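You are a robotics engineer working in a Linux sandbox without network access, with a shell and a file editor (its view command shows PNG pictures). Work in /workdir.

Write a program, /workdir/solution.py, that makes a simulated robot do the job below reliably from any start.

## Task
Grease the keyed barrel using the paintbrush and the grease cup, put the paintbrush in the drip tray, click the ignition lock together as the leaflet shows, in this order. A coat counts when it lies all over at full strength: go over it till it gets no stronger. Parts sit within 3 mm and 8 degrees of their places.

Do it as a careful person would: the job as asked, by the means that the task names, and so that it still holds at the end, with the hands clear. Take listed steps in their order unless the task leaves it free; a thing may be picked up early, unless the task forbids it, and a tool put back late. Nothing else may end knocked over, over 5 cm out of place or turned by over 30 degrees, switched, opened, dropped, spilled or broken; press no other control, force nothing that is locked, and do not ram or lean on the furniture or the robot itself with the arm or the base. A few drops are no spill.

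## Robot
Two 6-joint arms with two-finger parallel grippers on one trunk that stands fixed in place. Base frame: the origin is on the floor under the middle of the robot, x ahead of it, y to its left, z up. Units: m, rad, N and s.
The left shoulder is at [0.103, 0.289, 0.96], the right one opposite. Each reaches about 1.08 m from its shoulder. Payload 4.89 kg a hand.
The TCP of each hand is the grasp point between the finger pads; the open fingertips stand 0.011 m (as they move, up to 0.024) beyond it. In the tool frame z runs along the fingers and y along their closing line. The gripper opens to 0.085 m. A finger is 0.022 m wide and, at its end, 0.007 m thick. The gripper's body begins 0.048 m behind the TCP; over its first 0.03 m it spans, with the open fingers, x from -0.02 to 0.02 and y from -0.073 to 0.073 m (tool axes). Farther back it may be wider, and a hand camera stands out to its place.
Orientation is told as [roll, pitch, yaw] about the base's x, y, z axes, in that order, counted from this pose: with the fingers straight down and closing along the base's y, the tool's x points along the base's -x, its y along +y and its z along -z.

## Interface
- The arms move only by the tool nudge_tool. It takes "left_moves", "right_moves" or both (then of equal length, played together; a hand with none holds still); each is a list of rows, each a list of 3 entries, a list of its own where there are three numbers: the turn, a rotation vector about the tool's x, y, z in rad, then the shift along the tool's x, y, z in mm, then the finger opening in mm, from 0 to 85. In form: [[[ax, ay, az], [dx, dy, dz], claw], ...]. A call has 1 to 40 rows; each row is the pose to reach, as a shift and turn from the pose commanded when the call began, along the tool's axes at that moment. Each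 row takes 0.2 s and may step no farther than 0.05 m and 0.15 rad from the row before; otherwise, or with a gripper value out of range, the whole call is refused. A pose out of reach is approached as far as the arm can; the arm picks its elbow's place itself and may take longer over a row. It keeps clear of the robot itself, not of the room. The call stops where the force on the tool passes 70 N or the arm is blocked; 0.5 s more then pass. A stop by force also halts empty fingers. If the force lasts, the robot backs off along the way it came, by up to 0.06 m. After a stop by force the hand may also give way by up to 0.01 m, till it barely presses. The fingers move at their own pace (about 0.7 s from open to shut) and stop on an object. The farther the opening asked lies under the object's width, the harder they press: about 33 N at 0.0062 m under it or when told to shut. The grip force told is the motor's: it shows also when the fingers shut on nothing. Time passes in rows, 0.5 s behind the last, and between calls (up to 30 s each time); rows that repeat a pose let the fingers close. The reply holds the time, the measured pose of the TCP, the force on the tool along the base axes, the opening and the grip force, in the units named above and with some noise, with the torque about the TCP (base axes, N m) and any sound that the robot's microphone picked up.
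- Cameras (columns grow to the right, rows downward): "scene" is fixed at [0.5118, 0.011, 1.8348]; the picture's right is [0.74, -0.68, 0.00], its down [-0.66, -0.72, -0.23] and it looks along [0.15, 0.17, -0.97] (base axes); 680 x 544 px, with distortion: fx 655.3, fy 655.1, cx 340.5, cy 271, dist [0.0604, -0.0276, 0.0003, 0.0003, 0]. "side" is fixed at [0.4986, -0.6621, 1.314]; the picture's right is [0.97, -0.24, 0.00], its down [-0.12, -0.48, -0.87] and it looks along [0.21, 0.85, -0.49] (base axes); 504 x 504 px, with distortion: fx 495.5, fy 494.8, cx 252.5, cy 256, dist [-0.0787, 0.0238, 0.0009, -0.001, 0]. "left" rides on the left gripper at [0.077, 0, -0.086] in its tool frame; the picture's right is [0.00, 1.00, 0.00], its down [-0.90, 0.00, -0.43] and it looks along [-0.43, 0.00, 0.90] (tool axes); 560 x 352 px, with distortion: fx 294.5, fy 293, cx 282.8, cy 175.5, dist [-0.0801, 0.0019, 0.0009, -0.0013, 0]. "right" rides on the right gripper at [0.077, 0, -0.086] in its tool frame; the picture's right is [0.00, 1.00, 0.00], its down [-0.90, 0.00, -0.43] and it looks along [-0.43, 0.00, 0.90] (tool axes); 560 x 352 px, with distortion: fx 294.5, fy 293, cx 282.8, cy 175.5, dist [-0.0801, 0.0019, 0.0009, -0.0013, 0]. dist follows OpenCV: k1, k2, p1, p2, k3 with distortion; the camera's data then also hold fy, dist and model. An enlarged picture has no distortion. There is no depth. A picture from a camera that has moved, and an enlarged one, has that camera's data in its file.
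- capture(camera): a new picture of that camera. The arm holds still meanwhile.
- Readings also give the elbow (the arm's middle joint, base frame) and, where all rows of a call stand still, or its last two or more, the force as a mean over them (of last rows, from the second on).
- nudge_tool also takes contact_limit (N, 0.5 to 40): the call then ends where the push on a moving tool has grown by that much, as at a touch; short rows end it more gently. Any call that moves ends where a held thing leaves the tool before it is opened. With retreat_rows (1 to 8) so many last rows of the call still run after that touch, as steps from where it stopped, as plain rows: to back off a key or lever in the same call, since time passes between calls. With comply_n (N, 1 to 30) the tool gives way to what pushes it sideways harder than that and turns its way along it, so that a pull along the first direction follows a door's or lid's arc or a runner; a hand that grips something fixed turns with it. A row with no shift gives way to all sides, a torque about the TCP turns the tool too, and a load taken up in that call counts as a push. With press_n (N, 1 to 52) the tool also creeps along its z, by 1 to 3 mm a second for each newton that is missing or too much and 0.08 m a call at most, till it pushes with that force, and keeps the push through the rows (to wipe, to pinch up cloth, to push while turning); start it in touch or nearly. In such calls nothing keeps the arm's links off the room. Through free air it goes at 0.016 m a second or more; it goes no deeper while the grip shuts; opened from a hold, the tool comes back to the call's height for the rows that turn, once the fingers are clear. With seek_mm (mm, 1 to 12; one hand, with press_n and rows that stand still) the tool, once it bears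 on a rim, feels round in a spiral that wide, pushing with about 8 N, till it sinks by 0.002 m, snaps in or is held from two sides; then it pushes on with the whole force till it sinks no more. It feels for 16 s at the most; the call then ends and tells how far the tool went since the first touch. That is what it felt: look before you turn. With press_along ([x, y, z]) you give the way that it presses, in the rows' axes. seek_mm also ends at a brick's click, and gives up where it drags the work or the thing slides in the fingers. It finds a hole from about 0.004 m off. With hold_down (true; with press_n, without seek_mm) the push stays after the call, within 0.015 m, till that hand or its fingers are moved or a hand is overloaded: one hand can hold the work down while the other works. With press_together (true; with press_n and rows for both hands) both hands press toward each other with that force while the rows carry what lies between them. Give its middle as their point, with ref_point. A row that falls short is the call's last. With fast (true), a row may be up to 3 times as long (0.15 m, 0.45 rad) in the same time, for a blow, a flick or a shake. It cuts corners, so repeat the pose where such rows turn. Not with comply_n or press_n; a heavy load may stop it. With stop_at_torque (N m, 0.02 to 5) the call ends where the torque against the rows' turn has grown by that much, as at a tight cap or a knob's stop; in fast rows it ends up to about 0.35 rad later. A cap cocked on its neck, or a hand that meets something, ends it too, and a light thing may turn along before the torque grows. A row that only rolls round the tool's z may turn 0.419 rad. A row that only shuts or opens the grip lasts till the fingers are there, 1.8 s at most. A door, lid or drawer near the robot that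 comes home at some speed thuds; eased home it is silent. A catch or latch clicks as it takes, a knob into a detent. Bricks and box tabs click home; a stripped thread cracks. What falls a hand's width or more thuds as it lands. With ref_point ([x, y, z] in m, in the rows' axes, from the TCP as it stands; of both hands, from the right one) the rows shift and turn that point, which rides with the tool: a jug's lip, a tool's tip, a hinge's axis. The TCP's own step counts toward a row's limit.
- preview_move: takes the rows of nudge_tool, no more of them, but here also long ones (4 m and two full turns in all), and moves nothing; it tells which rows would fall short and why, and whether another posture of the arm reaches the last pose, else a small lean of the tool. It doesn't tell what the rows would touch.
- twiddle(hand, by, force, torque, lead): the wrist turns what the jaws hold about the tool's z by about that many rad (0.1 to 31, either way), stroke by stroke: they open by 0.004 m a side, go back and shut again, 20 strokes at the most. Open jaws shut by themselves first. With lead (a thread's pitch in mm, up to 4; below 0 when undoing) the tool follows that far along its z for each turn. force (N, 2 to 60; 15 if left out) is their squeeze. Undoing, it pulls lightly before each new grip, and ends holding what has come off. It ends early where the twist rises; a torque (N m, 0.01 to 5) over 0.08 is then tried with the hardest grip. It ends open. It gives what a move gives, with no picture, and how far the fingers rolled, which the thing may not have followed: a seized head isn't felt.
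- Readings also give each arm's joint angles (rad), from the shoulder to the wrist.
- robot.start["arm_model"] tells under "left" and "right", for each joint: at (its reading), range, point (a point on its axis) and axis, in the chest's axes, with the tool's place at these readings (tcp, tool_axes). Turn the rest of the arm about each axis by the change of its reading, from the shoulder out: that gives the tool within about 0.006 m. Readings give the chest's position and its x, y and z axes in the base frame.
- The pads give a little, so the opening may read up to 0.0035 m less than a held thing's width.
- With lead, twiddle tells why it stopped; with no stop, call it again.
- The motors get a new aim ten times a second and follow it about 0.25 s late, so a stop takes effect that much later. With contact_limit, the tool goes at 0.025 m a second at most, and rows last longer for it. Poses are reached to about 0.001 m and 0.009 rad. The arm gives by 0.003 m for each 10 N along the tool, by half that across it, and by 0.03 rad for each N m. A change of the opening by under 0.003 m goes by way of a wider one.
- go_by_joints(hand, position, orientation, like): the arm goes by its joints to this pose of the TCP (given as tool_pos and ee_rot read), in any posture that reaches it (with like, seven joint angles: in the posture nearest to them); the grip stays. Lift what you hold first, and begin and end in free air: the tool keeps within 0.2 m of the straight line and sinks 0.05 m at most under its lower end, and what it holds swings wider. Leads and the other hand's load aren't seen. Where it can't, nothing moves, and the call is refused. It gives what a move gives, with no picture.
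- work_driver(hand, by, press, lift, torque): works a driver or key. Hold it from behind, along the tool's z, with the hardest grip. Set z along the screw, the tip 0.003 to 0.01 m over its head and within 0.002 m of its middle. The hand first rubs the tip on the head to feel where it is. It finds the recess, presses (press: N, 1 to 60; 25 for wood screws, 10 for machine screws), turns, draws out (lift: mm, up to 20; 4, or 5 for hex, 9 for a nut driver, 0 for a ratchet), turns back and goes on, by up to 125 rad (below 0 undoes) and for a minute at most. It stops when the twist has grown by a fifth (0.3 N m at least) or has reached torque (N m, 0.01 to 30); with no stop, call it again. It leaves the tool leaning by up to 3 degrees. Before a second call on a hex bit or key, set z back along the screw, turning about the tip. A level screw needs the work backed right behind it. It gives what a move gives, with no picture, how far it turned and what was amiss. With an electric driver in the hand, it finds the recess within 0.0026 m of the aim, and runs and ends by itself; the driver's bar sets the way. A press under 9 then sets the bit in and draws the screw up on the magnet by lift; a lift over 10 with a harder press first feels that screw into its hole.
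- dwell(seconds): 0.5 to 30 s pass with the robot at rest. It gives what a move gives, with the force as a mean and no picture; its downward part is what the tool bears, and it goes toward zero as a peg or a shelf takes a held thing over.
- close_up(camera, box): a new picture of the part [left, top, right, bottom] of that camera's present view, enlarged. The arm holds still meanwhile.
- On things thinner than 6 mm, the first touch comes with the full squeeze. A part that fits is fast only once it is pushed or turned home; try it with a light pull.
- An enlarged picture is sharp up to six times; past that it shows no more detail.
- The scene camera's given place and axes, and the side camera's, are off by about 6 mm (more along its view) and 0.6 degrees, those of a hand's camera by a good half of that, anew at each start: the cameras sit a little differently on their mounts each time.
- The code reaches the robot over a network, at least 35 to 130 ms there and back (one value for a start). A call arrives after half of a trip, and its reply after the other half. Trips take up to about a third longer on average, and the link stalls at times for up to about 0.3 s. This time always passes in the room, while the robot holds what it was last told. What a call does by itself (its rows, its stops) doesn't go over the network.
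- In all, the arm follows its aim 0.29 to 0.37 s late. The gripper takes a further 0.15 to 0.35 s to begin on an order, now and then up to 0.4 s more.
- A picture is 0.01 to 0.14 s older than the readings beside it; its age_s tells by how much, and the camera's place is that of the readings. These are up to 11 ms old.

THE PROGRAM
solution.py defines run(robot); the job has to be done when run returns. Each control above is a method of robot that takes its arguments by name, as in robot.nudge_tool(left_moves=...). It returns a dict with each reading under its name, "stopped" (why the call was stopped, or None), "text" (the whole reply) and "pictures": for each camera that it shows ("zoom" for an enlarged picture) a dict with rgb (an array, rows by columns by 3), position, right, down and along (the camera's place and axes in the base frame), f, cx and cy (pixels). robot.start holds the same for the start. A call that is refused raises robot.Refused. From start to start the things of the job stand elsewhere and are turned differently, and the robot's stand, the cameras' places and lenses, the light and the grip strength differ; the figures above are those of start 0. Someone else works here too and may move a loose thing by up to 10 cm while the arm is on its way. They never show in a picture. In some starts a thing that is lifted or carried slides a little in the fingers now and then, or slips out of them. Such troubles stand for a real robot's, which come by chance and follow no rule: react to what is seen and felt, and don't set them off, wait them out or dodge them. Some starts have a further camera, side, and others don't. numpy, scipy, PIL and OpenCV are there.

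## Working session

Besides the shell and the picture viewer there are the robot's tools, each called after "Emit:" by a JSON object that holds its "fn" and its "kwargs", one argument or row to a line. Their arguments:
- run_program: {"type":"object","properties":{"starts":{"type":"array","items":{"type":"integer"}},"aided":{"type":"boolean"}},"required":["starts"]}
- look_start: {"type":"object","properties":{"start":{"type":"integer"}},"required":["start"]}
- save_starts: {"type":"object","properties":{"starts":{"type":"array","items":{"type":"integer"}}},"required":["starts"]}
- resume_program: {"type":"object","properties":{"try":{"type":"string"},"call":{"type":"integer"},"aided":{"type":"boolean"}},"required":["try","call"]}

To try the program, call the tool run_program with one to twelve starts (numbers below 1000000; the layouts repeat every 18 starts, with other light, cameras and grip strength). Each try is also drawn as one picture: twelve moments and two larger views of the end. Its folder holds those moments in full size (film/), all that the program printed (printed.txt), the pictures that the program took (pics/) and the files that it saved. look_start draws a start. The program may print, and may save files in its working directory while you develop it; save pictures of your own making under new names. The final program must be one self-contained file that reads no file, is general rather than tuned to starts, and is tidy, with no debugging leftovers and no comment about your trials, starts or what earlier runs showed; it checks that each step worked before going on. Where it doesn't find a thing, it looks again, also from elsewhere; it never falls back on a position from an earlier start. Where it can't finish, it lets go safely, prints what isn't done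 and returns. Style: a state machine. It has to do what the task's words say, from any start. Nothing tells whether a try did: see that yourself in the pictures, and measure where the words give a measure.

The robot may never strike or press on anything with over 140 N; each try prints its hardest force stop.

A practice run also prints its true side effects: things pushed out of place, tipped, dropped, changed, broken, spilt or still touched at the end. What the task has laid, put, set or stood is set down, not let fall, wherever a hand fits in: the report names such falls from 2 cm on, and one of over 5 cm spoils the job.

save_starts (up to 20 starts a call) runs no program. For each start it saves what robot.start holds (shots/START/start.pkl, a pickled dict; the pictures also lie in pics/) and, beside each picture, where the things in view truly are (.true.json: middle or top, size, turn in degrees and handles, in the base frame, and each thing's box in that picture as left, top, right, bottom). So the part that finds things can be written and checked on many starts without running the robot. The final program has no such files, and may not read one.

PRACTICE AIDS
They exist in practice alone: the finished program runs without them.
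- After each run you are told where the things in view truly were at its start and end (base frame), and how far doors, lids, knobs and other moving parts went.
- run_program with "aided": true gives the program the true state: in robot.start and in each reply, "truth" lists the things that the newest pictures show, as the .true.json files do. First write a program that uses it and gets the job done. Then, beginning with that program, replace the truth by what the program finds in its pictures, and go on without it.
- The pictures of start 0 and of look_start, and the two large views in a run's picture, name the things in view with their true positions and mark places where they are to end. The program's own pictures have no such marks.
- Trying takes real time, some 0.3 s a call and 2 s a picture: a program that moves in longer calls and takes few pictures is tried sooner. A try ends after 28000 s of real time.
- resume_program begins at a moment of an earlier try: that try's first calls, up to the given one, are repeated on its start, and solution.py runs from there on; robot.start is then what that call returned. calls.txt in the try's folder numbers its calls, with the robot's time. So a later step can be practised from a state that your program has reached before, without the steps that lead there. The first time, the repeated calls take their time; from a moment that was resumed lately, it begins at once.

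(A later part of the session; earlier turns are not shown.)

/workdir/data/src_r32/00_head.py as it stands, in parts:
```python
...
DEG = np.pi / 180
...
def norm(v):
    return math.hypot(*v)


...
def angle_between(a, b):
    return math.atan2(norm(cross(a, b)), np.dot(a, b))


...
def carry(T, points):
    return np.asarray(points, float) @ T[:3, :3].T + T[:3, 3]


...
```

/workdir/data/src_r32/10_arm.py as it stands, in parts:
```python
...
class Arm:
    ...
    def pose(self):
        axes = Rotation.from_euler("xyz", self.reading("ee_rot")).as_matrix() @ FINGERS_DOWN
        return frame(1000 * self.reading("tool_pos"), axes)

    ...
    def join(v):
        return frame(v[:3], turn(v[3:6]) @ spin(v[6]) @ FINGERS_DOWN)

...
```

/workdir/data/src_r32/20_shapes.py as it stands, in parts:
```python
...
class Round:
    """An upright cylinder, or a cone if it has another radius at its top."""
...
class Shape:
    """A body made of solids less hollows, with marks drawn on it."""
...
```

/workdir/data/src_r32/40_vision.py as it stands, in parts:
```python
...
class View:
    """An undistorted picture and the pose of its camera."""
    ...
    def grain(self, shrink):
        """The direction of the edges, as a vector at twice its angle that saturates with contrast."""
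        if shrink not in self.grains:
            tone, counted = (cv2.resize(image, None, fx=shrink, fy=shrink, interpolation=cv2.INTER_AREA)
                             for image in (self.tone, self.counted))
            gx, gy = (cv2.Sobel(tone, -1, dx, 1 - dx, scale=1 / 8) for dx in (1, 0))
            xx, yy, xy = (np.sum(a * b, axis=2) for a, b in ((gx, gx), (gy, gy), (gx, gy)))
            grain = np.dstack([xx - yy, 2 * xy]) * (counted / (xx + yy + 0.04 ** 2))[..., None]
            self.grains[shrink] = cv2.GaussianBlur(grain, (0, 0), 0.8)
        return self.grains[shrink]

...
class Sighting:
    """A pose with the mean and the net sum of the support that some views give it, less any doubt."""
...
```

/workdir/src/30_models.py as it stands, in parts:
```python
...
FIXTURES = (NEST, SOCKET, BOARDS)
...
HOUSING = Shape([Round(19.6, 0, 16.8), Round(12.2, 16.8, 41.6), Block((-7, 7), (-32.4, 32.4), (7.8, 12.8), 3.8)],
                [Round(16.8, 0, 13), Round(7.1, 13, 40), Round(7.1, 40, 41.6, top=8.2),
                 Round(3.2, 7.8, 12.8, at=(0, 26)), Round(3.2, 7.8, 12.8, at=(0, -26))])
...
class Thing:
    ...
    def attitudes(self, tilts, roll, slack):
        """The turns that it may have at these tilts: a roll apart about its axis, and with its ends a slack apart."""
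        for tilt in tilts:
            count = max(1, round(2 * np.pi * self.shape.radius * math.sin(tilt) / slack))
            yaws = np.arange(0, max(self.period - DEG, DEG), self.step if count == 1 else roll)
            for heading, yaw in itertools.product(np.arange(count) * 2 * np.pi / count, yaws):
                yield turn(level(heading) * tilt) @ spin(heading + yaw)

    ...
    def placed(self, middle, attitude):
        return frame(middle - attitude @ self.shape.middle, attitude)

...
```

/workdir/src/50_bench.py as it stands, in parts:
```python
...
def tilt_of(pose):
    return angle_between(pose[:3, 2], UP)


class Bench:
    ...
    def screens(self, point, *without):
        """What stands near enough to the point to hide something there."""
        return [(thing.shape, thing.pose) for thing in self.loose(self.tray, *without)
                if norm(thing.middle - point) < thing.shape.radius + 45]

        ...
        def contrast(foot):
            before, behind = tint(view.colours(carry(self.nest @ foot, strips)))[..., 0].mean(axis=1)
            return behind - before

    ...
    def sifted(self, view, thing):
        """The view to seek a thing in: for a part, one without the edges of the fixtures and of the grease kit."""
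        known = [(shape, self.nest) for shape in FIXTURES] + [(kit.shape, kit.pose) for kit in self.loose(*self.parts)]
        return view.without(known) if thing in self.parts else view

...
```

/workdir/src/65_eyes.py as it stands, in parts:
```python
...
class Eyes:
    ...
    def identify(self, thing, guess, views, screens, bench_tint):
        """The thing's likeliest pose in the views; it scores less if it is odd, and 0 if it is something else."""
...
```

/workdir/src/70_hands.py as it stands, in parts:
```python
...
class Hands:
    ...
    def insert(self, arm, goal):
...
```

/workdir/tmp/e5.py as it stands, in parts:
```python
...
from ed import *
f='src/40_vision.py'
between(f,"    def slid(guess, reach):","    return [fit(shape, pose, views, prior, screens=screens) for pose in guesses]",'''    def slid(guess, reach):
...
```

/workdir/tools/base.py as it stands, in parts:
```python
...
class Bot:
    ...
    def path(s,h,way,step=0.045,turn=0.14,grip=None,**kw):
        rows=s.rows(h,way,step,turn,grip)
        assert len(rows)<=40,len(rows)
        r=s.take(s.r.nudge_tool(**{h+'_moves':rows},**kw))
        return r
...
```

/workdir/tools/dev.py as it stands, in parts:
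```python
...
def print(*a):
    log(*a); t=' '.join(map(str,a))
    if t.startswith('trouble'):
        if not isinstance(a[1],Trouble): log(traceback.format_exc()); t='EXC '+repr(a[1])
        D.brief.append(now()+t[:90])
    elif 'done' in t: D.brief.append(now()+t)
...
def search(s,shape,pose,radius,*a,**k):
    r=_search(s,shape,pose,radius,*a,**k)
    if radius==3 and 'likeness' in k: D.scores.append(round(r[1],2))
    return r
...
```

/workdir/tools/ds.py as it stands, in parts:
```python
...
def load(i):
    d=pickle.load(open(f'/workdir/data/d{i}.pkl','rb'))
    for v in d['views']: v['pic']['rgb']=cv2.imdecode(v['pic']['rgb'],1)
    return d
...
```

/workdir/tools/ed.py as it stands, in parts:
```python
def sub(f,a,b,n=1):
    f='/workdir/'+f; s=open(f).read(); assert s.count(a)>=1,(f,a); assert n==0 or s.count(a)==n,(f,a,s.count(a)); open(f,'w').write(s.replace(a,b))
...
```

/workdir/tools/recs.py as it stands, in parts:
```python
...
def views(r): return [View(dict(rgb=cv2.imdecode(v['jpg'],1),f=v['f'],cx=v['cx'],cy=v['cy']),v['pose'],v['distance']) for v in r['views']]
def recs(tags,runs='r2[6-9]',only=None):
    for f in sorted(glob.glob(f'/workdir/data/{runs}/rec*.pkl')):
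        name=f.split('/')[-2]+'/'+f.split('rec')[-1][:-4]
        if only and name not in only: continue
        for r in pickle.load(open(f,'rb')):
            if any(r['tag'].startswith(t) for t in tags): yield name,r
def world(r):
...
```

View /workdir/tmp/o.jpg

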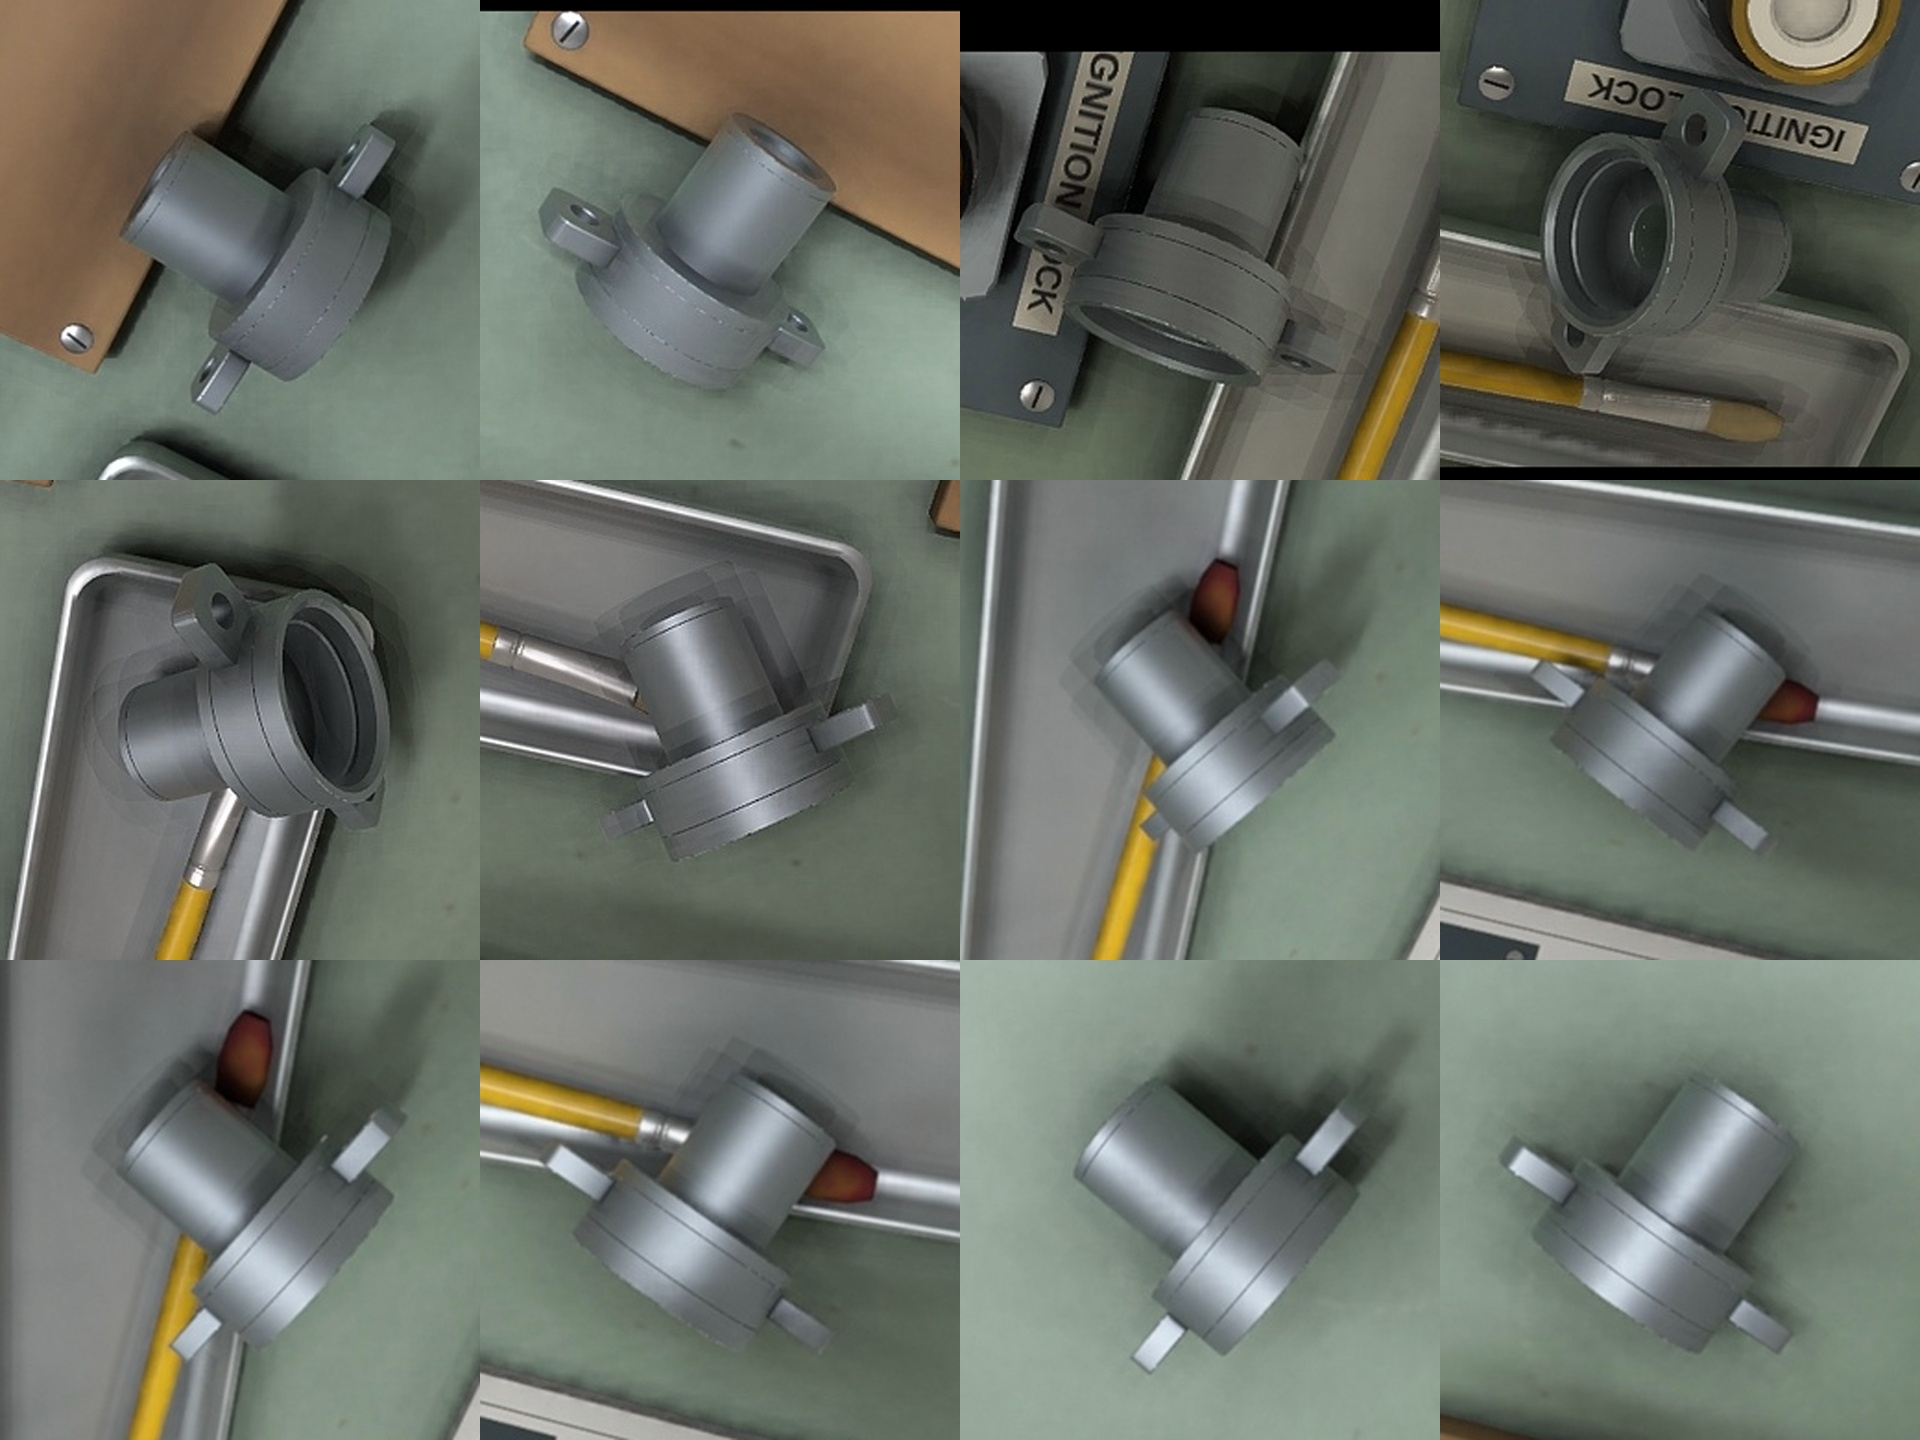

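```bash
cd /workdir; cat > tmp/t93.py <<'E'
exec(open("/workdir/tools/recs.py").read())
cv2.setNumThreads(1)
# feature variants: score of true pose against the best score of wrong poses, from a dense attitude search
H=pickle.load(open('data/hard.pkl','rb'))
def mk(chroma,floor,hp):
    def grain(self,shrink):
        if shrink not in self.grains:
            tone, counted = (cv2.resize(image, None, fx=shrink, fy=shrink, interpolation=cv2.INTER_AREA) for image in (self.tone, self.counted))
            m=tone.mean(axis=2,keepdims=True); tone=m+chroma*(tone-m)
            if hp: tone=tone-hp*cv2.GaussianBlur(tone,(0,0),3.0)
            gx, gy = (cv2.Sobel(tone, -1, dx, 1 - dx, scale=1 / 8) for dx in (1, 0))
            xx, yy, xy = (np.sum(a * b, axis=2) for a, b in ((gx, gx), (gy, gy), (gx, gy)))
            grain = np.dstack([xx - yy, 2 * xy]) * (counted / (xx + yy + floor ** 2))[..., None]
            self.grains[shrink] = cv2.GaussianBlur(grain, (0, 0), 0.8)
        return self.grains[shrink]
    return grain
H2=Shape(HOUSING.solids,HOUSING.hollows,[Round(19.6,5,5),Round(19.6,12.8,12.8),Round(12.2,39.6,39.6)])
V=[('base',1,.04,0,HOUSING),('c2.5',2.5,.04,0,HOUSING),('c4',4,.04,0,HOUSING),('c2.5hp',2.5,.03,1.0,HOUSING),('c4hp',4,.04,1.0,HOUSING),('f.02',1,.02,0,HOUSING),('seam',1,.04,0,H2),('c2.5seam',2.5,.04,0,H2)]
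rng=np.random.default_rng(0); out=[]
for c in H:
    r=c['r']; b,E,th=world(r); vs=views(r); p=c['true']; m=carry(p,HOUSING.middle); row=[]
    th.pose=None; sv0=[b.sifted(v,th) for v in vs]
    A=[a for a in th.attitudes((0,60*DEG,106*DEG,150*DEG),60*DEG,16) if angle_between(a[:,2],p[:3,2])>40*DEG]
    for name,ch,fl,hp,sh in V:
        View.grain=mk(ch,fl,hp)
        for v in sv0: v.grains={}
        t=np.mean([v.search(sh,p,1.5,1.5)[1] for v in sv0])
        w=max(np.mean([v.search(sh,th.placed(m,a),20,1.5)[1] for v in sv0]) for a in A[::2])
        row.append((t,w))
    out.append(row); print(c['name'],r['n'],' '.join(f'{t:.2f}/{w:.2f}' for t,w in row),flush=True)
o=np.array(out); print([v[0] for v in V]); print(np.round(100*o.mean(0).T), np.round(100*(o[...,0]/o[...,1]).mean(0)),np.round(100*(o[...,0]/o[...,1]).min(0)))
E
cat > tmp/t94.py <<'E'
exec(open("/workdir/tools/recs.py").read())
cv2.setNumThreads(1)
H=pickle.load(open('data/hard.pkl','rb')); n=0
for c in H[int(sys.argv[1])::int(sys.argv[2])]:
    r=c['r']; b,E,th=world(r); vs=views(r); p=c['true']; g=r['guess']; th.pose=None; t0=time.time()
    sc=b.screens(carry(g,th.shape.middle),th)
    s=E.identify(th,g,vs,sc,np.array([4.6,-0.16,-0.1])); m=lambda p:carry(p,th.shape.middle)
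    print(c['name'],r['n'],f"goff{norm((m(g)-m(p))[:2]):.0f} e{norm(m(s.pose)-m(p)):.1f} a{angle_between(s.pose[:3,2],p[:3,2])/DEG:.0f} lug{math.acos(min(1,abs(s.pose[:3,1]@p[:3,1])))/DEG:.0f} t{tilt_of(s.pose)/DEG:.0f} s{s.score:.2f} true{Sighting(th.shape,p,vs,sc).score:.2f} {time.time()-t0:.0f}s",flush=True)
E
export OMP_NUM_THREADS=1; (python3 tmp/t94.py 0 1 > tmp/t94.out 2>&1 &); time python3 tmp/t93.py; sleep 60; cat tmp/t94.out
```

```text
r30/12 260 0.35/0.20 0.40/0.21 0.43/0.21 0.41/0.24 0.41/0.23 0.38/0.25 0.23/0.18 0.27/0.18
r30/12 266 0.34/0.23 0.39/0.24 0.42/0.25 0.42/0.25 0.42/0.24 0.37/0.29 0.23/0.20 0.27/0.22
r30/17 207 0.39/0.28 0.41/0.28 0.43/0.29 0.42/0.22 0.41/0.21 0.41/0.35 0.35/0.28 0.37/0.28
r30/17 237 0.44/0.31 0.46/0.32 0.47/0.31 0.45/0.22 0.43/0.20 0.46/0.35 0.40/0.30 0.41/0.30
r30/17 455 0.35/0.28 0.38/0.28 0.40/0.29 0.38/0.21 0.38/0.19 0.37/0.33 0.31/0.26 0.33/0.26
r30/4 296 0.32/0.28 0.34/0.28 0.36/0.28 0.40/0.20 0.40/0.19 0.33/0.34 0.25/0.30 0.27/0.30
r30/4 330 0.31/0.29 0.33/0.28 0.35/0.28 0.39/0.20 0.39/0.18 0.32/0.34 0.24/0.30 0.26/0.30
r30/4 496 0.41/0.25 0.43/0.25 0.45/0.25 0.42/0.23 0.42/0.21 0.44/0.31 0.37/0.27 0.39/0.28
r32/82 398 0.29/0.26 0.33/0.27 0.35/0.27 0.36/0.23 0.37/0.22 0.32/0.30 0.16/0.25 0.19/0.25
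r32/82 406 0.28/0.28 0.32/0.28 0.35/0.28 0.36/0.21 0.36/0.22 0.31/0.31 0.16/0.27 0.18/0.27
r32/82 470 0.25/0.28 0.31/0.28 0.34/0.28 0.34/0.24 0.35/0.24 0.27/0.32 0.14/0.26 0.18/0.26
r32/82 531 0.31/0.28 0.33/0.28 0.35/0.28 0.38/0.25 0.38/0.25 0.32/0.31 0.18/0.26 0.21/0.26
r32/82 535 0.28/0.28 0.30/0.29 0.32/0.29 0.36/0.25 0.36/0.25 0.29/0.32 0.16/0.27 0.18/0.27
r32/82 601 0.39/0.29 0.42/0.29 0.45/0.29 0.48/0.21 0.48/0.20 0.40/0.33 0.21/0.31 0.24/0.30
r32/82 609 0.37/0.28 0.40/0.28 0.43/0.27 0.47/0.26 0.47/0.23 0.38/0.32 0.20/0.29 0.22/0.29
r32/82 659 0.38/0.29 0.41/0.29 0.44/0.29 0.48/0.22 0.48/0.21 0.39/0.34 0.21/0.30 0.23/0.30
['base', 'c2.5', 'c4', 'c2.5hp', 'c4hp', 'f.02', 'seam', 'c2.5seam']
[[34. 37. 40. 41. 41. 36. 24. 26.]
 [27. 27. 28. 23. 22. 32. 27. 27.]] [127. 137. 145. 180. 190. 113.  89.  98.] [ 91. 105. 110. 142. 141.  85.  53.  66.]
r30/12 260 goff16 e0.1 a0 lug0 t90 s0.39 true0.39 18s
r30/12 266 goff4 e0.1 a0 lug0 t90 s0.37 true0.37 20s
r30/17 207 goff11 e0.0 a0 lug0 t118 s0.47 true0.47 30s
r30/17 237 goff36 e0.2 a1 lug0 t118 s0.50 true0.51 25s
r30/17 455 goff26 e1.5 a6 lug2 t115 s0.44 true0.43 24s
r30/4 296 goff11 e0.0 a0 lug0 t117 s0.42 true0.42 14s
r30/4 330 goff11 e0.1 a0 lug0 t117 s0.42 true0.42 15s
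r30/4 496 goff7 e0.1 a0 lug0 t128 s0.49 true0.49 15s
real	1m47.876s
user	1m44.578s
sys	0m0.423s
```

```bash
cd /workdir; cat tmp/t94.out | tail -8; cat > tmp/t95.py <<'E'
exec(open("/workdir/tools/recs.py").read())
cv2.setNumThreads(1)
H=pickle.load(open('data/hard.pkl','rb'))[::2]
I=pickle.load(open('data/ins.pkl','rb')); cnt={}
for c in I:
    if c['off']<22 and 'pose' in c['r'] and c['thing'] not in('paintbrush','grease cup','drip tray'):
        r=c['r']; b,E,th=world(r)
        if norm(carry(r['pose'],th.shape.middle)-c['true'])>2.5: continue
        k=(c['thing'],(c['tilt'] or 0)>30); cnt.setdefault(k,set())
        if len(cnt[k])<4 and c['name'] not in cnt[k] and not (c['thing']=='ignition housing' and k[1]): cnt[k].add(c['name']); H.append(dict(name=c['name'],r=r,true=r['pose']))
def mk(chroma,floor,hp,blur=0.8):
    def grain(self,shrink):
        if shrink not in self.grains:
            tone, counted = (cv2.resize(image, None, fx=shrink, fy=shrink, interpolation=cv2.INTER_AREA) for image in (self.tone, self.counted))
            m=tone.mean(axis=2,keepdims=True); tone=m+chroma*(tone-m)
            if hp: tone=tone-cv2.GaussianBlur(tone,(0,0),hp)
            gx, gy = (cv2.Sobel(tone, -1, dx, 1 - dx, scale=1 / 8) for dx in (1, 0))
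            xx, yy, xy = (np.sum(a * b, axis=2) for a, b in ((gx, gx), (gy, gy), (gx, gy)))
            grain = np.dstack([xx - yy, 2 * xy]) * (counted / (xx + yy + floor ** 2))[..., None]
            self.grains[shrink] = cv2.GaussianBlur(grain, (0, 0), blur)
        return self.grains[shrink]
    return grain
V=[(1,.04,0),(3,.03,3),(3,.02,1.5),(3,.03,2),(3,.02,2),(3,.045,3),(3,.03,5),(5,.04,3)]
out={}
for c in H[int(sys.argv[1])::2]:
    r=c['r']; b,E,th=world(r); vs=views(r); p=c['true']; sh=th.shape; m=carry(p,sh.middle); row=[]
    th.pose=None; sv0=[b.sifted(v,th) for v in vs]
    # wrong: other parts' shapes and attitudes about this place
    A=[(t,a) for t in b.parts if t is not th for a in list(t.attitudes((0,90*DEG),180*DEG,30))[:3]]
    A+=[(th,a) for a in th.attitudes((0,60*DEG,106*DEG),180*DEG,25) if 40*DEG<angle_between(a[:,2],p[:3,2])<140*DEG][:8]
    for ch,fl,hp in V:
        View.grain=mk(ch,fl,hp)
        for v in sv0: v.grains={}
        t=Sighting(sh,p,sv0,()).score; t2=np.mean([v.search(sh,p,1.5,1.5)[1] for v in sv0])
        w=[np.mean([v.search(x.shape,x.placed(m,a),20,1.5)[1] for v in sv0]) for x,a in A]
        row.append((t,t2,max(s for s,(x,a) in zip(w,A) if x is th),np.mean([s for s,(x,a) in zip(w,A) if x is not th])))
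    out.setdefault((th.name[-4:],tilt_of(p)>30*DEG),[]).append(row)
pickle.dump(out,open(f'tmp/t95_{sys.argv[1]}.pkl','wb'))
E
export OMP_NUM_THREADS=1; time (python3 tmp/t95.py 0 & python3 tmp/t95.py 1; wait); python3 - <<'E'
import pickle,numpy as np
o={}
for i in (0,1):
    for k,v in pickle.load(open(f'/workdir/tmp/t95_{i}.pkl','rb')).items(): o.setdefault(k,[]).extend(v)
print([(1,.04,0),(3,.03,3),(3,.02,1.5),(3,.03,2),(3,.02,2),(3,.045,3),(3,.03,5),(5,.04,3)])
for k,v in sorted(o.items()):
    a=np.array(v); print(k,len(v),'fine',np.round(100*a[...,0].mean(0)).astype(int),'own ratio',np.round(100*(a[...,1]/a[...,2]).mean(0)).astype(int),'others',np.round(100*a[...,3].mean(0)).astype(int))
E
```

```text
r30/12 266 goff4 e0.1 a0 lug0 t90 s0.37 true0.37 20s
r30/17 207 goff11 e0.0 a0 lug0 t118 s0.47 true0.47 30s
r30/17 237 goff36 e0.2 a1 lug0 t118 s0.50 true0.51 25s
r30/17 455 goff26 e1.5 a6 lug2 t115 s0.44 true0.43 24s
r30/4 296 goff11 e0.0 a0 lug0 t117 s0.42 true0.42 14s
r30/4 330 goff11 e0.1 a0 lug0 t117 s0.42 true0.42 15s
r30/4 496 goff7 e0.1 a0 lug0 t128 s0.49 true0.49 15s
r32/82 398 goff13 e1.6 a4 lug19 t127 s0.42 true0.37 15s
[(1, 0.04, 0), (3, 0.03, 3), (3, 0.02, 1.5), (3, 0.03, 2), (3, 0.02, 2), (3, 0.045, 3), (3, 0.03, 5), (5, 0.04, 3)]
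(' cap', False) 4 fine [80 81 81 80 83 77 83 80] own ratio [157 144 140 142 140 147 148 147] others [37 42 44 42 45 39 42 41]
(' cap', True) 2 fine [70 73 71 70 73 69 75 72] own ratio [142 142 143 143 142 142 141 142] others [41 43 42 42 43 41 43 42]
('base', False) 4 fine [71 65 61 60 64 60 69 61] own ratio [208 183 174 178 175 188 180 182] others [37 37 36 35 37 34 38 35]
('base', True) 1 fine [63 64 62 61 64 60 64 62] own ratio [183 150 158 158 148 163 158 152] others [30 30 29 28 30 27 32 29]
('otor', False) 4 fine [81 85 81 80 83 81 87 83] own ratio [170 159 160 163 158 166 157 161] others [39 44 42 42 44 41 45 43]
('otor', True) 4 fine [70 72 71 71 72 70 73 72] own ratio [145 175 165 170 165 181 172 182] others [31 32 31 31 33 30 33 31]
('ring', False) 4 fine [89 91 88 89 90 89 93 91] own ratio [147 146 148 148 147 148 146 146] others [45 48 45 46 47 46 48 49]
('ring', True) 2 fine [70 73 73 73 74 72 74 74] own ratio [155 157 162 161 156 165 157 158] others [27 32 30 31 32 31 32 33]
('rrel', False) 4 fine [60 58 56 56 58 55 61 57] own ratio [265 242 255 250 242 258 237 251] others [23 26 24 24 26 24 29 25]
('rrel', True) 4 fine [49 53 53 52 53 50 53 52] own ratio [156 170 188 183 175 183 152 174] others [31 30 29 28 30 28 31 29]
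('sing', False) 4 fine [66 66 64 62 66 61 70 64] own ratio [226 262 256 261 251 275 254 264] others [38 40 39 38 41 36 41 39]
('sing', True) 8 fine [36 41 40 38 41 37 42 40] own ratio [204 277 294 290 285 293 263 300] others [27 24 22 22 24 21 25 23]
real	1m10.664s
user	1m32.557s
sys	0m0.970s
```

```bash
cd /workdir; ls runs | tail -14; ls runs/032_start82 | head -20; ls runs/032_start82/pics | wc -l; ls runs/032_start82/pics | tail -5; cat tmp/t94.out | tail -8; cat tmp/t81.py
```

```text
031_start69
031_start70
032_start73
032_start75
032_start76
032_start77
032_start78
032_start79
032_start81
032_start82
032_start83
032_start84
032_start85
032_start89
calls.txt
film
film.png
log.txt
pics
printed.txt
rec.pkl
solution.py
v0025_over.jpg
v0029_ins_cup.jpg
v0033_ins_tray.jpg
v0037_ins_rush.jpg
v0042_ins_base.jpg
v0046_ins_otor.jpg
v0050_ins_ring.jpg
v0054_ins_sing.jpg
v0058_ins_cap.jpg
v0062_ins_rrel.jpg
v0064_ref_rush.jpg
v0074_ref_cup.jpg
640
851_zoom.png
855_zoom.json
855_zoom.png
857_zoom.json
857_zoom.png
r30/4 296 goff11 e0.0 a0 lug0 t117 s0.42 true0.42 14s
r30/4 330 goff11 e0.1 a0 lug0 t117 s0.42 true0.42 15s
r30/4 496 goff7 e0.1 a0 lug0 t128 s0.49 true0.49 15s
r32/82 398 goff13 e1.6 a4 lug19 t127 s0.42 true0.37 15s
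r32/82 406 goff34 e6.6 a4 lug35 t127 s0.32 true0.35 17s
r32/82 470 goff4 e2.1 a5 lug5 t128 s0.34 true0.34 26s
r32/82 531 goff4 e0.1 a0 lug0 t128 s0.41 true0.54 28s
r32/82 535 goff4 e0.0 a0 lug3 t128 s0.38 true0.49 19s
exec(open("/workdir/tools/recs.py").read())
cv2.setNumThreads(1)
import collections
T=collections.defaultdict(list); F=collections.defaultdict(list); hist={}
for name,r in recs(['over'],'r3[01]' if sys.argv[1]=='0' else 'r2[89]'):
    b,E,_=world(r); v=views(r)[0]; b.find_leaflet(v)
    for t in b.loose(*b.fitted):
        s=v.search(t.shape,t.pose,3,likeness=b.likeness(v,t))[1]; T[t.name].append((round(s,2),name,r['n'],round(tilt_of(t.pose)/DEG)))
        hist.setdefault((name,t.name),t.pose)
    for t in b.things:
        p=hist.get((name,t.name))
        if p is None or t.pose is None: continue
        if t in b.parts and norm(p[:3,3]-t.pose[:3,3])>25 or t is b.brush and norm(p[:3,3]-t.pose[:3,3])>40:
            F[t.name].append((round(v.search(t.shape,p,3,likeness=b.likeness(v,t))[1],2),name,r['n']))
        if t in (b.cup,b.tray) and r['n']%3==0:
            for d in ((15,0,0),(0,20,0),(-40,30,0)): F[t.name].append((round(v.search(t.shape,shifted(t.pose,d),3,likeness=b.likeness(v,t))[1],2),d))
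for k in T:
    a=np.array([x[0] for x in T[k]]); print(k,len(a),np.percentile(a,[1,5,25,50])*100,sorted(T[k])[:5]); print('     false',len(F[k]),sorted(F[k])[::-1][:4])
```

```bash
cd /workdir; pkill -f t94.py; cat > tmp/e42.py <<'E'
import sys; sys.path.insert(0,'/workdir/tools')
from ed import *
f='src/40_vision.py'
sub(f,'''        """The direction of the edges, as a vector at twice its angle that saturates with contrast."""
''','''        """The direction of the edges, as a vector at twice its angle that saturates with contrast.

        A change of hue counts for more than one of brightness, and smooth shading for nothing.
        """
''')
sub(f,'''            gx, gy = (cv2.Sobel''','''            tone = 3 * tone - 2 * tone.mean(axis=2, keepdims=True)
            tone -= cv2.GaussianBlur(tone, (0, 0), 4)
            gx, gy = (cv2.Sobel''')
sub(f,"0.04 ** 2","0.03 ** 2")
E
python3 tmp/e42.py; cat > tmp/t96.py <<'E'
exec(open("/workdir/tools/recs.py").read())
cv2.setNumThreads(1)
import collections,os
new=View.grain
def old(self,shrink):
    if shrink not in self.grains:
        tone, counted = (cv2.resize(image, None, fx=shrink, fy=shrink, interpolation=cv2.INTER_AREA) for image in (self.tone, self.counted))
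        gx, gy = (cv2.Sobel(tone, -1, dx, 1 - dx, scale=1 / 8) for dx in (1, 0))
        xx, yy, xy = (np.sum(a * b, axis=2) for a, b in ((gx, gx), (gy, gy), (gx, gy)))
        self.grains[shrink] = cv2.GaussianBlur(np.dstack([xx - yy, 2 * xy]) * (counted / (xx + yy + .04 ** 2))[..., None], (0, 0), 0.8)
    return self.grains[shrink]
def raw(name,r):
    out=[]
    for v in r['views']:
        j=cv2.imdecode(v['jpg'],1); best=(99,None)
        for n in range(r['n']-7,r['n']+2):
            p=f"runs/032_start{name[4:]}/pics/{n:03d}_zoom.png"
            if os.path.exists(p):
                im=cv2.imread(p)[...,::-1]
                if im.shape==j.shape: best=min(best,(np.abs(im[::4,::4].astype(int)-j[::4,::4]).mean(),im),key=lambda e:e[0])
        if best[0]>6: return None
        out.append(View(dict(rgb=best[1],f=v['f'],cx=v['cx'],cy=v['cy']),v['pose'],v['distance']))
    return out
if __name__=='__main__':
  T=collections.defaultdict(list)
  for name,r in recs(['ins','ref','wei'],'r32',['r32/73','r32/75','r32/76','r32/77','r32/83','r32/84','r32/85']):
    b,E,th=world(r); vr=raw(name,r)
    if vr is None: continue
    vs=views(r); m=carry(r['pose'],th.shape.middle); sc=b.screens(m,th) if r['tag'][:3]=='ins' else E.screens(m,th)
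    if r['tag'][:3]=='ref': sc+=[(s,b.nest) for s in FIXTURES]
    row=[]
    for g in (old,new):
        View.grain=g
        for V in (vs,vr):
            for v in V: v.grains={}
            row.append(Sighting(th.shape,r['pose'],V,sc).score)
    T[r['tag']].append(row)
  for k,v in sorted(T.items()):
    a=np.array(v); print(k,len(a),'mean old jpg/raw, new jpg/raw',np.round(100*a.mean(0)),'min',np.round(100*a.min(0)))
E
export OMP_NUM_THREADS=1; (python3 tmp/t81.py 0 > tmp/t81.out 2>&1 &) ; time python3 tmp/t96.py; cat tmp/t81.out
```

```text
wei_rrel 1 mean old jpg/raw, new jpg/raw [58. 58. 59. 59.] min [58. 58. 59. 59.]
real	0m13.982s
user	0m11.582s
sys	0m0.574s
```

```bash
cd /workdir; ls runs/032_start73/pics | head -12; sed -n 1,45p runs/032_start73/calls.txt | cut -c1-100 | tail -22; cat tmp/t81.out
```

```text
000_left.json
000_left.png
000_right.json
000_right.png
000_scene.json
000_scene.png
000_side.json
000_side.png
004_zoom.json
004_zoom.png
007_zoom.json
007_zoom.png
24 54.9 s close_up
25 55.0 s close_up
26 55.1 s close_up
27 55.2 s close_up
28 55.4 s close_up
29 55.5 s close_up
30 63.0 s nudge_tool
31 63.9 s nudge_tool
32 64.9 s nudge_tool
33 65.0 s close_up
34 69.2 s nudge_tool
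35 69.3 s close_up
36 76.8 s nudge_tool
37 76.8 s close_up
38 81.1 s nudge_tool
39 81.2 s close_up
40 90.9 s nudge_tool
41 91.0 s close_up
42 95.3 s nudge_tool
43 95.3 s close_up
44 104.1 s nudge_tool
45 105.1 s nudge_tool
```

```bash
cd /workdir; python3 - <<'E'
import re
s=open('/workdir/tmp/t96.py').read()
a=s.index("def raw("); b=s.index("if __name__")
s=s[:a]+'''@lru_cache(None)
def thumbs(name): return [(p,cv2.resize(cv2.imread(p)[...,::-1],(40,24),interpolation=cv2.INTER_AREA).astype(int)) for p in sorted(glob.glob(f"runs/032_start{name[4:]}/pics/*_zoom.png"))]
def raw(name,r):
    out=[]
    for v in r['views']:
        j=cv2.imdecode(v['jpg'],1); t=cv2.resize(j,(40,24),interpolation=cv2.INTER_AREA)
        d,p=min((np.abs(x-t).mean(),p) for p,x in thumbs(name))
        if d>1.5: return None
        out.append(View(dict(rgb=cv2.imread(p)[...,::-1],f=v['f'],cx=v['cx'],cy=v['cy']),v['pose'],v['distance']))
    return out
'''+s[b:]
open('/workdir/tmp/t96.py','w').write(s)
E
export OMP_NUM_THREADS=1; time python3 tmp/t96.py; cat tmp/t81.out
```

```text
ins_base 7 mean old jpg/raw, new jpg/raw [73. 73. 70. 71.] min [68. 69. 66. 68.]
ins_cap 7 mean old jpg/raw, new jpg/raw [81. 81. 83. 83.] min [77. 77. 76. 77.]
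ins_cup 7 mean old jpg/raw, new jpg/raw [79. 79. 82. 83.] min [78. 78. 82. 82.]
ins_otor 12 mean old jpg/raw, new jpg/raw [76. 76. 81. 81.] min [52. 52. 64. 64.]
ins_ring 7 mean old jpg/raw, new jpg/raw [89. 89. 92. 93.] min [84. 84. 89. 89.]
ins_rrel 25 mean old jpg/raw, new jpg/raw [60. 61. 61. 62.] min [45. 45. 43. 44.]
ins_rush 7 mean old jpg/raw, new jpg/raw [78. 79. 81. 83.] min [77. 78. 80. 82.]
ins_sing 8 mean old jpg/raw, new jpg/raw [63. 63. 67. 68.] min [60. 60. 65. 66.]
ins_tray 7 mean old jpg/raw, new jpg/raw [76. 76. 79. 80.] min [75. 75. 77. 77.]
ref_base 28 mean old jpg/raw, new jpg/raw [57. 57. 55. 56.] min [43. 43. 38. 39.]
ref_cap 14 mean old jpg/raw, new jpg/raw [75. 75. 77. 77.] min [69. 68. 69. 70.]
ref_cup 15 mean old jpg/raw, new jpg/raw [48. 48. 52. 52.] min [42. 42. 46. 47.]
ref_otor 25 mean old jpg/raw, new jpg/raw [64. 63. 65. 65.] min [7. 7. 3. 3.]
ref_ring 14 mean old jpg/raw, new jpg/raw [86. 86. 91. 91.] min [81. 81. 87. 87.]
ref_rrel 30 mean old jpg/raw, new jpg/raw [64. 64. 66. 67.] min [53. 53. 55. 56.]
ref_rush 10 mean old jpg/raw, new jpg/raw [65. 65. 68. 69.] min [59. 59. 63. 64.]
ref_sing 29 mean old jpg/raw, new jpg/raw [55. 55. 57. 57.] min [36. 36. 41. 42.]
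wei_base 9 mean old jpg/raw, new jpg/raw [56. 56. 54. 55.] min [49. 49. 47. 48.]
wei_cap 7 mean old jpg/raw, new jpg/raw [58. 58. 62. 62.] min [53. 53. 60. 60.]
wei_otor 10 mean old jpg/raw, new jpg/raw [64. 65. 69. 70.] min [61. 61. 62. 63.]
wei_ring 7 mean old jpg/raw, new jpg/raw [65. 65. 73. 74.] min [62. 62. 69. 70.]
wei_rrel 81 mean old jpg/raw, new jpg/raw [53. 53. 55. 56.] min [36. 36. 39. 39.]
wei_rush 29 mean old jpg/raw, new jpg/raw [51. 51. 54. 54.] min [38. 38. 43. 44.]
wei_sing 7 mean old jpg/raw, new jpg/raw [58. 58. 61. 62.] min [53. 53. 59. 59.]
real	1m9.360s
user	1m5.661s
sys	0m1.673s
```

```bash
cd /workdir; export OMP_NUM_THREADS=1; time python3 tmp/t94.py 0 1; cat tmp/t81.out
```

```text
r30/12 260 goff16 e0.0 a0 lug0 t90 s0.45 true0.45 15s
r30/12 266 goff4 e0.1 a0 lug0 t90 s0.45 true0.45 17s
r30/17 207 goff11 e0.0 a0 lug0 t118 s0.50 true0.50 22s
r30/17 237 goff36 e0.3 a1 lug0 t118 s0.50 true0.51 25s
r30/17 455 goff26 e46.7 a83 lug61 t120 s0.00 true0.45 26s
r30/4 296 goff11 e0.0 a0 lug0 t117 s0.50 true0.50 19s
r30/4 330 goff11 e0.1 a0 lug0 t117 s0.49 true0.49 17s
r30/4 496 goff7 e0.0 a0 lug0 t128 s0.51 true0.51 16s
r32/82 398 goff13 e1.6 a4 lug19 t127 s0.51 true0.45 19s
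r32/82 406 goff34 e1.3 a4 lug19 t126 s0.50 true0.43 19s
r32/82 470 goff4 e2.0 a4 lug4 t128 s0.49 true0.44 19s
r32/82 531 goff4 e0.1 a0 lug0 t128 s0.44 true0.60 19s
r32/82 535 goff4 e0.1 a0 lug3 t128 s0.45 true0.57 20s
r32/82 601 goff11 e0.3 a0 lug11 t106 s0.54 true0.53 19s
r32/82 609 goff8 e0.1 a0 lug11 t107 s0.55 true0.53 19s
r32/82 659 goff11 e0.3 a0 lug10 t106 s0.55 true0.54 20s
real	5m12.752s
user	5m5.572s
sys	0m0.221s
```

```bash
cd /workdir; export OMP_NUM_THREADS=1; pgrep -af t81; cat tmp/t81.out; (timeout 540 python3 tmp/t78.py 0 false > tmp/f0.out 2>&1 &); timeout 540 python3 tmp/t78.py 1 false > tmp/f1.out 2>&1; sleep 5; cat tmp/f0.out tmp/f1.out | sort | cut -c1-130
```

```text
 cap r30/13 366 [ 129.1 -107.3   16.7] old e290 t87 s0.48 | new e291 t63 s0.31 raw0.58 | Tt90 6s
 cap r30/13 370 [135.6 -33.2  24.4] old e229 t75 s0.57 | new e244 t120 s0.43 raw0.62 | Tt90 6s
 cap r30/13 374 [239.5  86.8  15.2] old e284 t40 s0.16 | new e299 t133 s0.08 raw0.56 | Tt90 7s
 cap r30/13 379 [124.9  72.2  14.5] old e189 t108 s0.57 | new e188 t109 s0.54 raw0.56 | Tt90 7s
 cap r30/13 385 [ 128.7 -160.5   15.8] old e321 t96 s0.54 | new e333 t63 s0.56 raw0.69 | Tt90 7s
 cap r30/13 416 [124.3  75.9  15.1] old e190 t78 s0.53 | new e186 t113 s0.44 raw0.48 | Tt90 7s
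 cap r30/13 480 [137.9 -36.9  20.6] old e235 t75 s0.64 | new e248 t119 s0.42 raw0.58 | Tt90 7s
 cap r30/13 541 [97.5  6.1 15. ] old e144 t106 s0.46 | new e190 t112 s0.25 raw0.53 | Tt90 8s
 cap r30/13 555 [106.6 110.9  27.7] old e176 t108 s0.44 | new e165 t88 s0.25 raw0.29 | Tt90 6s
 cap r30/13 653 [154.  -49.1 -45.5] old e274 t94 s0.58 | new e276 t91 s0.26 raw0.33 | Tt90 7s
 cap r30/9 58 [213.8 245.7  12.3] old e259 t96 s0.41 | new e261 t119 s0.10 raw0.19 | Tt17 4s
 cap r30/9 62 [94.3 56.6 22. ] old e235 t94 s0.40 | new e243 t85 s0.18 raw0.34 | Tt17 3s
 cap r31/57 69 [  76.1 -228.9   14.8] old e269 t111 s0.48 | new e284 t91 s0.18 raw0.28 | Tt26 4s
 cap r31/57 73 [77.2 35.2 16.5] old e127 t112 s0.50 | new e134 t95 s0.12 raw0.49 | Tt26 3s
 cap r31/57 84 [ 75.2 -59.7  19. ] old e159 t88 s0.31 | new e155 t96 s0.17 raw0.34 | Tt26 3s
 cap r31/57 91 [  63.4 -130.8   26.4] old e192 t74 s0.42 | new e195 t107 s0.21 raw0.38 | Tt26 4s
 cap r31/57 97 [74.1 23.7 21. ] old e127 t111 s0.54 | new e130 t96 s0.18 raw0.44 | Tt26 3s
 cap r31/63 58 [208.7 247.9  19.1] old e257 t100 s0.47 | new e256 t102 s0.16 raw0.43 | Tt17 3s
 cap r31/63 70 [186.4 134.5  19.1] old e267 t33 s0.14 | new e262 t59 s0.26 raw0.51 | Tt17 4s
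 cap r31/63 83 [ 126.2 -117.3   20. ] old e434 t108 s0.68 | new e410 t63 s0.33 raw0.64 | Tt17 3s
65
65
otor r30/6 137 [221.4 238.8  12.2] old e311 t88 s-0.01 | new e326 t103 s0.16 raw0.31 | Tt44 4s
otor r30/6 141 [ 206.7 -168.    12.3] old e290 t98 s0.26 | new e268 t52 s0.18 raw0.35 | Tt44 4s
otor r30/6 145 [208.9 152.7  12.1] old e244 t67 s0.22 | new e259 t116 s0.05 raw0.13 | Tt44 4s
otor r30/6 149 [101.7 -48.1  16. ] old e96 t54 s0.36 | new e115 t127 s0.23 raw0.44 | Tt44 4s
otor r30/6 175 [104.6 -92.9   5.2] old e122 t83 s0.17 | new e144 t68 s0.05 raw0.31 | Tt44 4s
otor r31/57 53 [ 193.9 -154.4   12.2] old e177 t9 s0.19 | new e178 t149 s0.17 raw0.21 | Tt90 3s
ring r30/2 227 [-19.7 -86.4  14.4] old e1609 t7 s0.73 | new e1608 t6 s0.37 raw0.74 | Tt180 4s
ring r30/2 254 [-124.4   -1.7   17.9] old e1535 t90 s0.39 | new e1518 t89 s0.36 raw0.45 | Tt180 3s
ring r30/2 258 [161.1 283.4  18.4] old e1281 t95 s0.30 | new e1272 t63 s0.35 raw0.36 | Tt180 4s
ring r30/2 263 [19.5 65.3 14.8] old e1471 t87 s0.43 | new e1461 t114 s0.29 raw0.39 | Tt180 5s
ring r30/2 272 [-86.9 178.8  19.8] old e1307 t83 s0.50 | new e1339 t75 s0.18 raw0.56 | Tt180 4s
ring r30/2 380 [-63.3 238.2  15.9] old e1295 t84 s0.45 | new e1281 t107 s0.12 raw0.22 | Tt180 4s
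ring r30/7 228 [ 0.  -1.7 29.8] old e74 t4 s0.78 | new e73 t8 s0.77 raw0.79 | Tt90 1s
ring r30/7 448 [109.9 303.4  16.9] old e290 t4 s0.36 | new e279 t63 s0.53 raw0.53 | Tt90 4s
rrel r28/23 523 [-126.1 -113.9   51.7] old e386 t94 s0.22 | new e382 t25 s0.09 raw0.17 | Tt96 31s
rrel r28/23 527 [108.9  30.   31.9] old e168 t85 s0.35 | new e183 t36 s0.22 raw0.36 | Tt96 37s
rrel r28/23 531 [-134.2  -10.5   39.2] old e302 t37 s0.28 | new e304 t22 s0.09 raw0.14 | Tt96 30s
rrel r28/23 535 [ 74.3 209.7  14.8] old e1 t96 s0.52 | new e1 t96 s0.52 raw0.52 | Tt96 14s
rrel r30/3 63 [225.5 317.3  10.9] old e185 t71 s0.32 | new e187 t72 s0.41 raw0.41 | Tt0 16s
rrel r30/51 62 [ 133.8 -199.9   29.6] old e283 t28 s0.24 | new e300 t16 s0.16 raw0.19 | Tt0 18s
rrel r31/56 182 [-124.4  114.9   29.3] old e52 t0 s0.64 | new e52 t0 s0.63 raw0.64 | Tt0 4s
rrel r31/62 196 [-20.5 160.4  37.8] old e128 t0 s0.65 | new e128 t0 s0.64 raw0.64 | Tt0 4s
rrel r31/64 64 [227.2 314.1  15.3] old e400 t32 s0.26 | new e412 t96 s0.38 raw0.38 | Tt0 15s
rrel r31/65 88 [-29.2 113.   15.7] old e130 t93 s0.64 | new e130 t92 s0.64 raw0.64 | Tt88 8s
rrel r31/69 231 [-154.6   55.    30. ] old e114 t1 s0.57 | new e114 t1 s0.57 raw0.58 | Tt0 4s
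rrel r31/70 218 [-34.2 159.6  38.4] old e364 t0 s0.62 | new e364 t1 s0.62 raw0.62 | Tt0 4s
sing r29/51 54 [137.1 203.9  22.1] old e127 t96 s0.32 | new e51 t117 s0.10 raw0.10 | Tt0 37s
sing r29/51 58 [178.3  32.7  16.7] old e164 t114 s0.47 | new e171 t124 s-0.04 raw-0.00 | Tt0 35s
sing r29/51 62 [-6.1 -3.2 38.5] old e311 t78 s0.02 | new e284 t108 s0.10 raw0.23 | Tt0 37s
sing r29/51 68 [ 171.2 -160.4   25.9] old e366 t89 s0.20 | new e364 t116 s0.22 raw0.30 | Tt0 33s
sing r30/12 223 [  64.2 -192.2   53.5] old e338 t96 s0.29 | new e314 t105 s0.23 raw0.42 | Tt90 35s
sing r30/12 227 [-0.7  0.2 22.7] old e143 t7 s0.41 | new e145 t2 s0.39 raw0.49 | Tt90 41s
sing r30/12 231 [ 82.2 119.   21.1] old e17 t22 s0.07 | new e1 t90 s0.45 raw0.45 | Tt90 23s
sing r30/12 235 [  73.9 -204.9   25.2] old e289 t95 s0.24 | new e324 t103 s0.31 raw0.31 | Tt90 29s
sing r30/12 246 [ 102.6 -183.9   31.3] old e330 t90 s0.26 | new e304 t79 s0.26 raw0.36 | Tt90 29s
sing r30/12 250 [26.  53.7 28.2] old e95 t111 s0.42 | new e87 t76 s0.09 raw0.24 | Tt90 27s
sing r30/12 398 [145.2 176.2  24.9] old e93 t83 s0.10 | new e85 t115 s0.17 raw0.26 | Tt90 32s
sing r30/12 459 [118.2 -17.3  33.2] old e118 t92 s0.40 | new e141 t68 s0.33 raw0.43 | Tt90 35s
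sing r30/17 221 [89.5 99.3 25.8] old e114 t80 s-0.23 | new e105 t115 s0.06 raw0.07 | Tt120 33s
sing r30/17 237 [60.  -0.7 20.3] old e25 t86 s0.06 | new e1 t118 s0.46 raw0.50 | Tt120 45s
sing r30/17 247 [178.5 114.5  22.5] old e182 t63 s0.48 | new e166 t124 s0.14 raw0.44 | Tt120 30s
sing r30/17 313 [89.2 32.9 24.2] old e71 t91 s0.30 | new e45 t115 s0.14 raw0.23 | Tt120 34s
sing r30/17 445 [120.3  -9.7  21.5] old e59 t114 s0.47 | new e61 t73 s0.23 raw0.36 | Tt120 32s
sing r30/17 455 [105.3 -10.8  26.6] old e33 t89 s0.38 | new e46 t120 s0.15 raw0.37 | Tt120 33s
sing r30/4 286 [  83.5 -137.1   17.3] old e205 t83 s0.43 | new e178 t104 s0.29 raw0.48 | Tt117 24s
```

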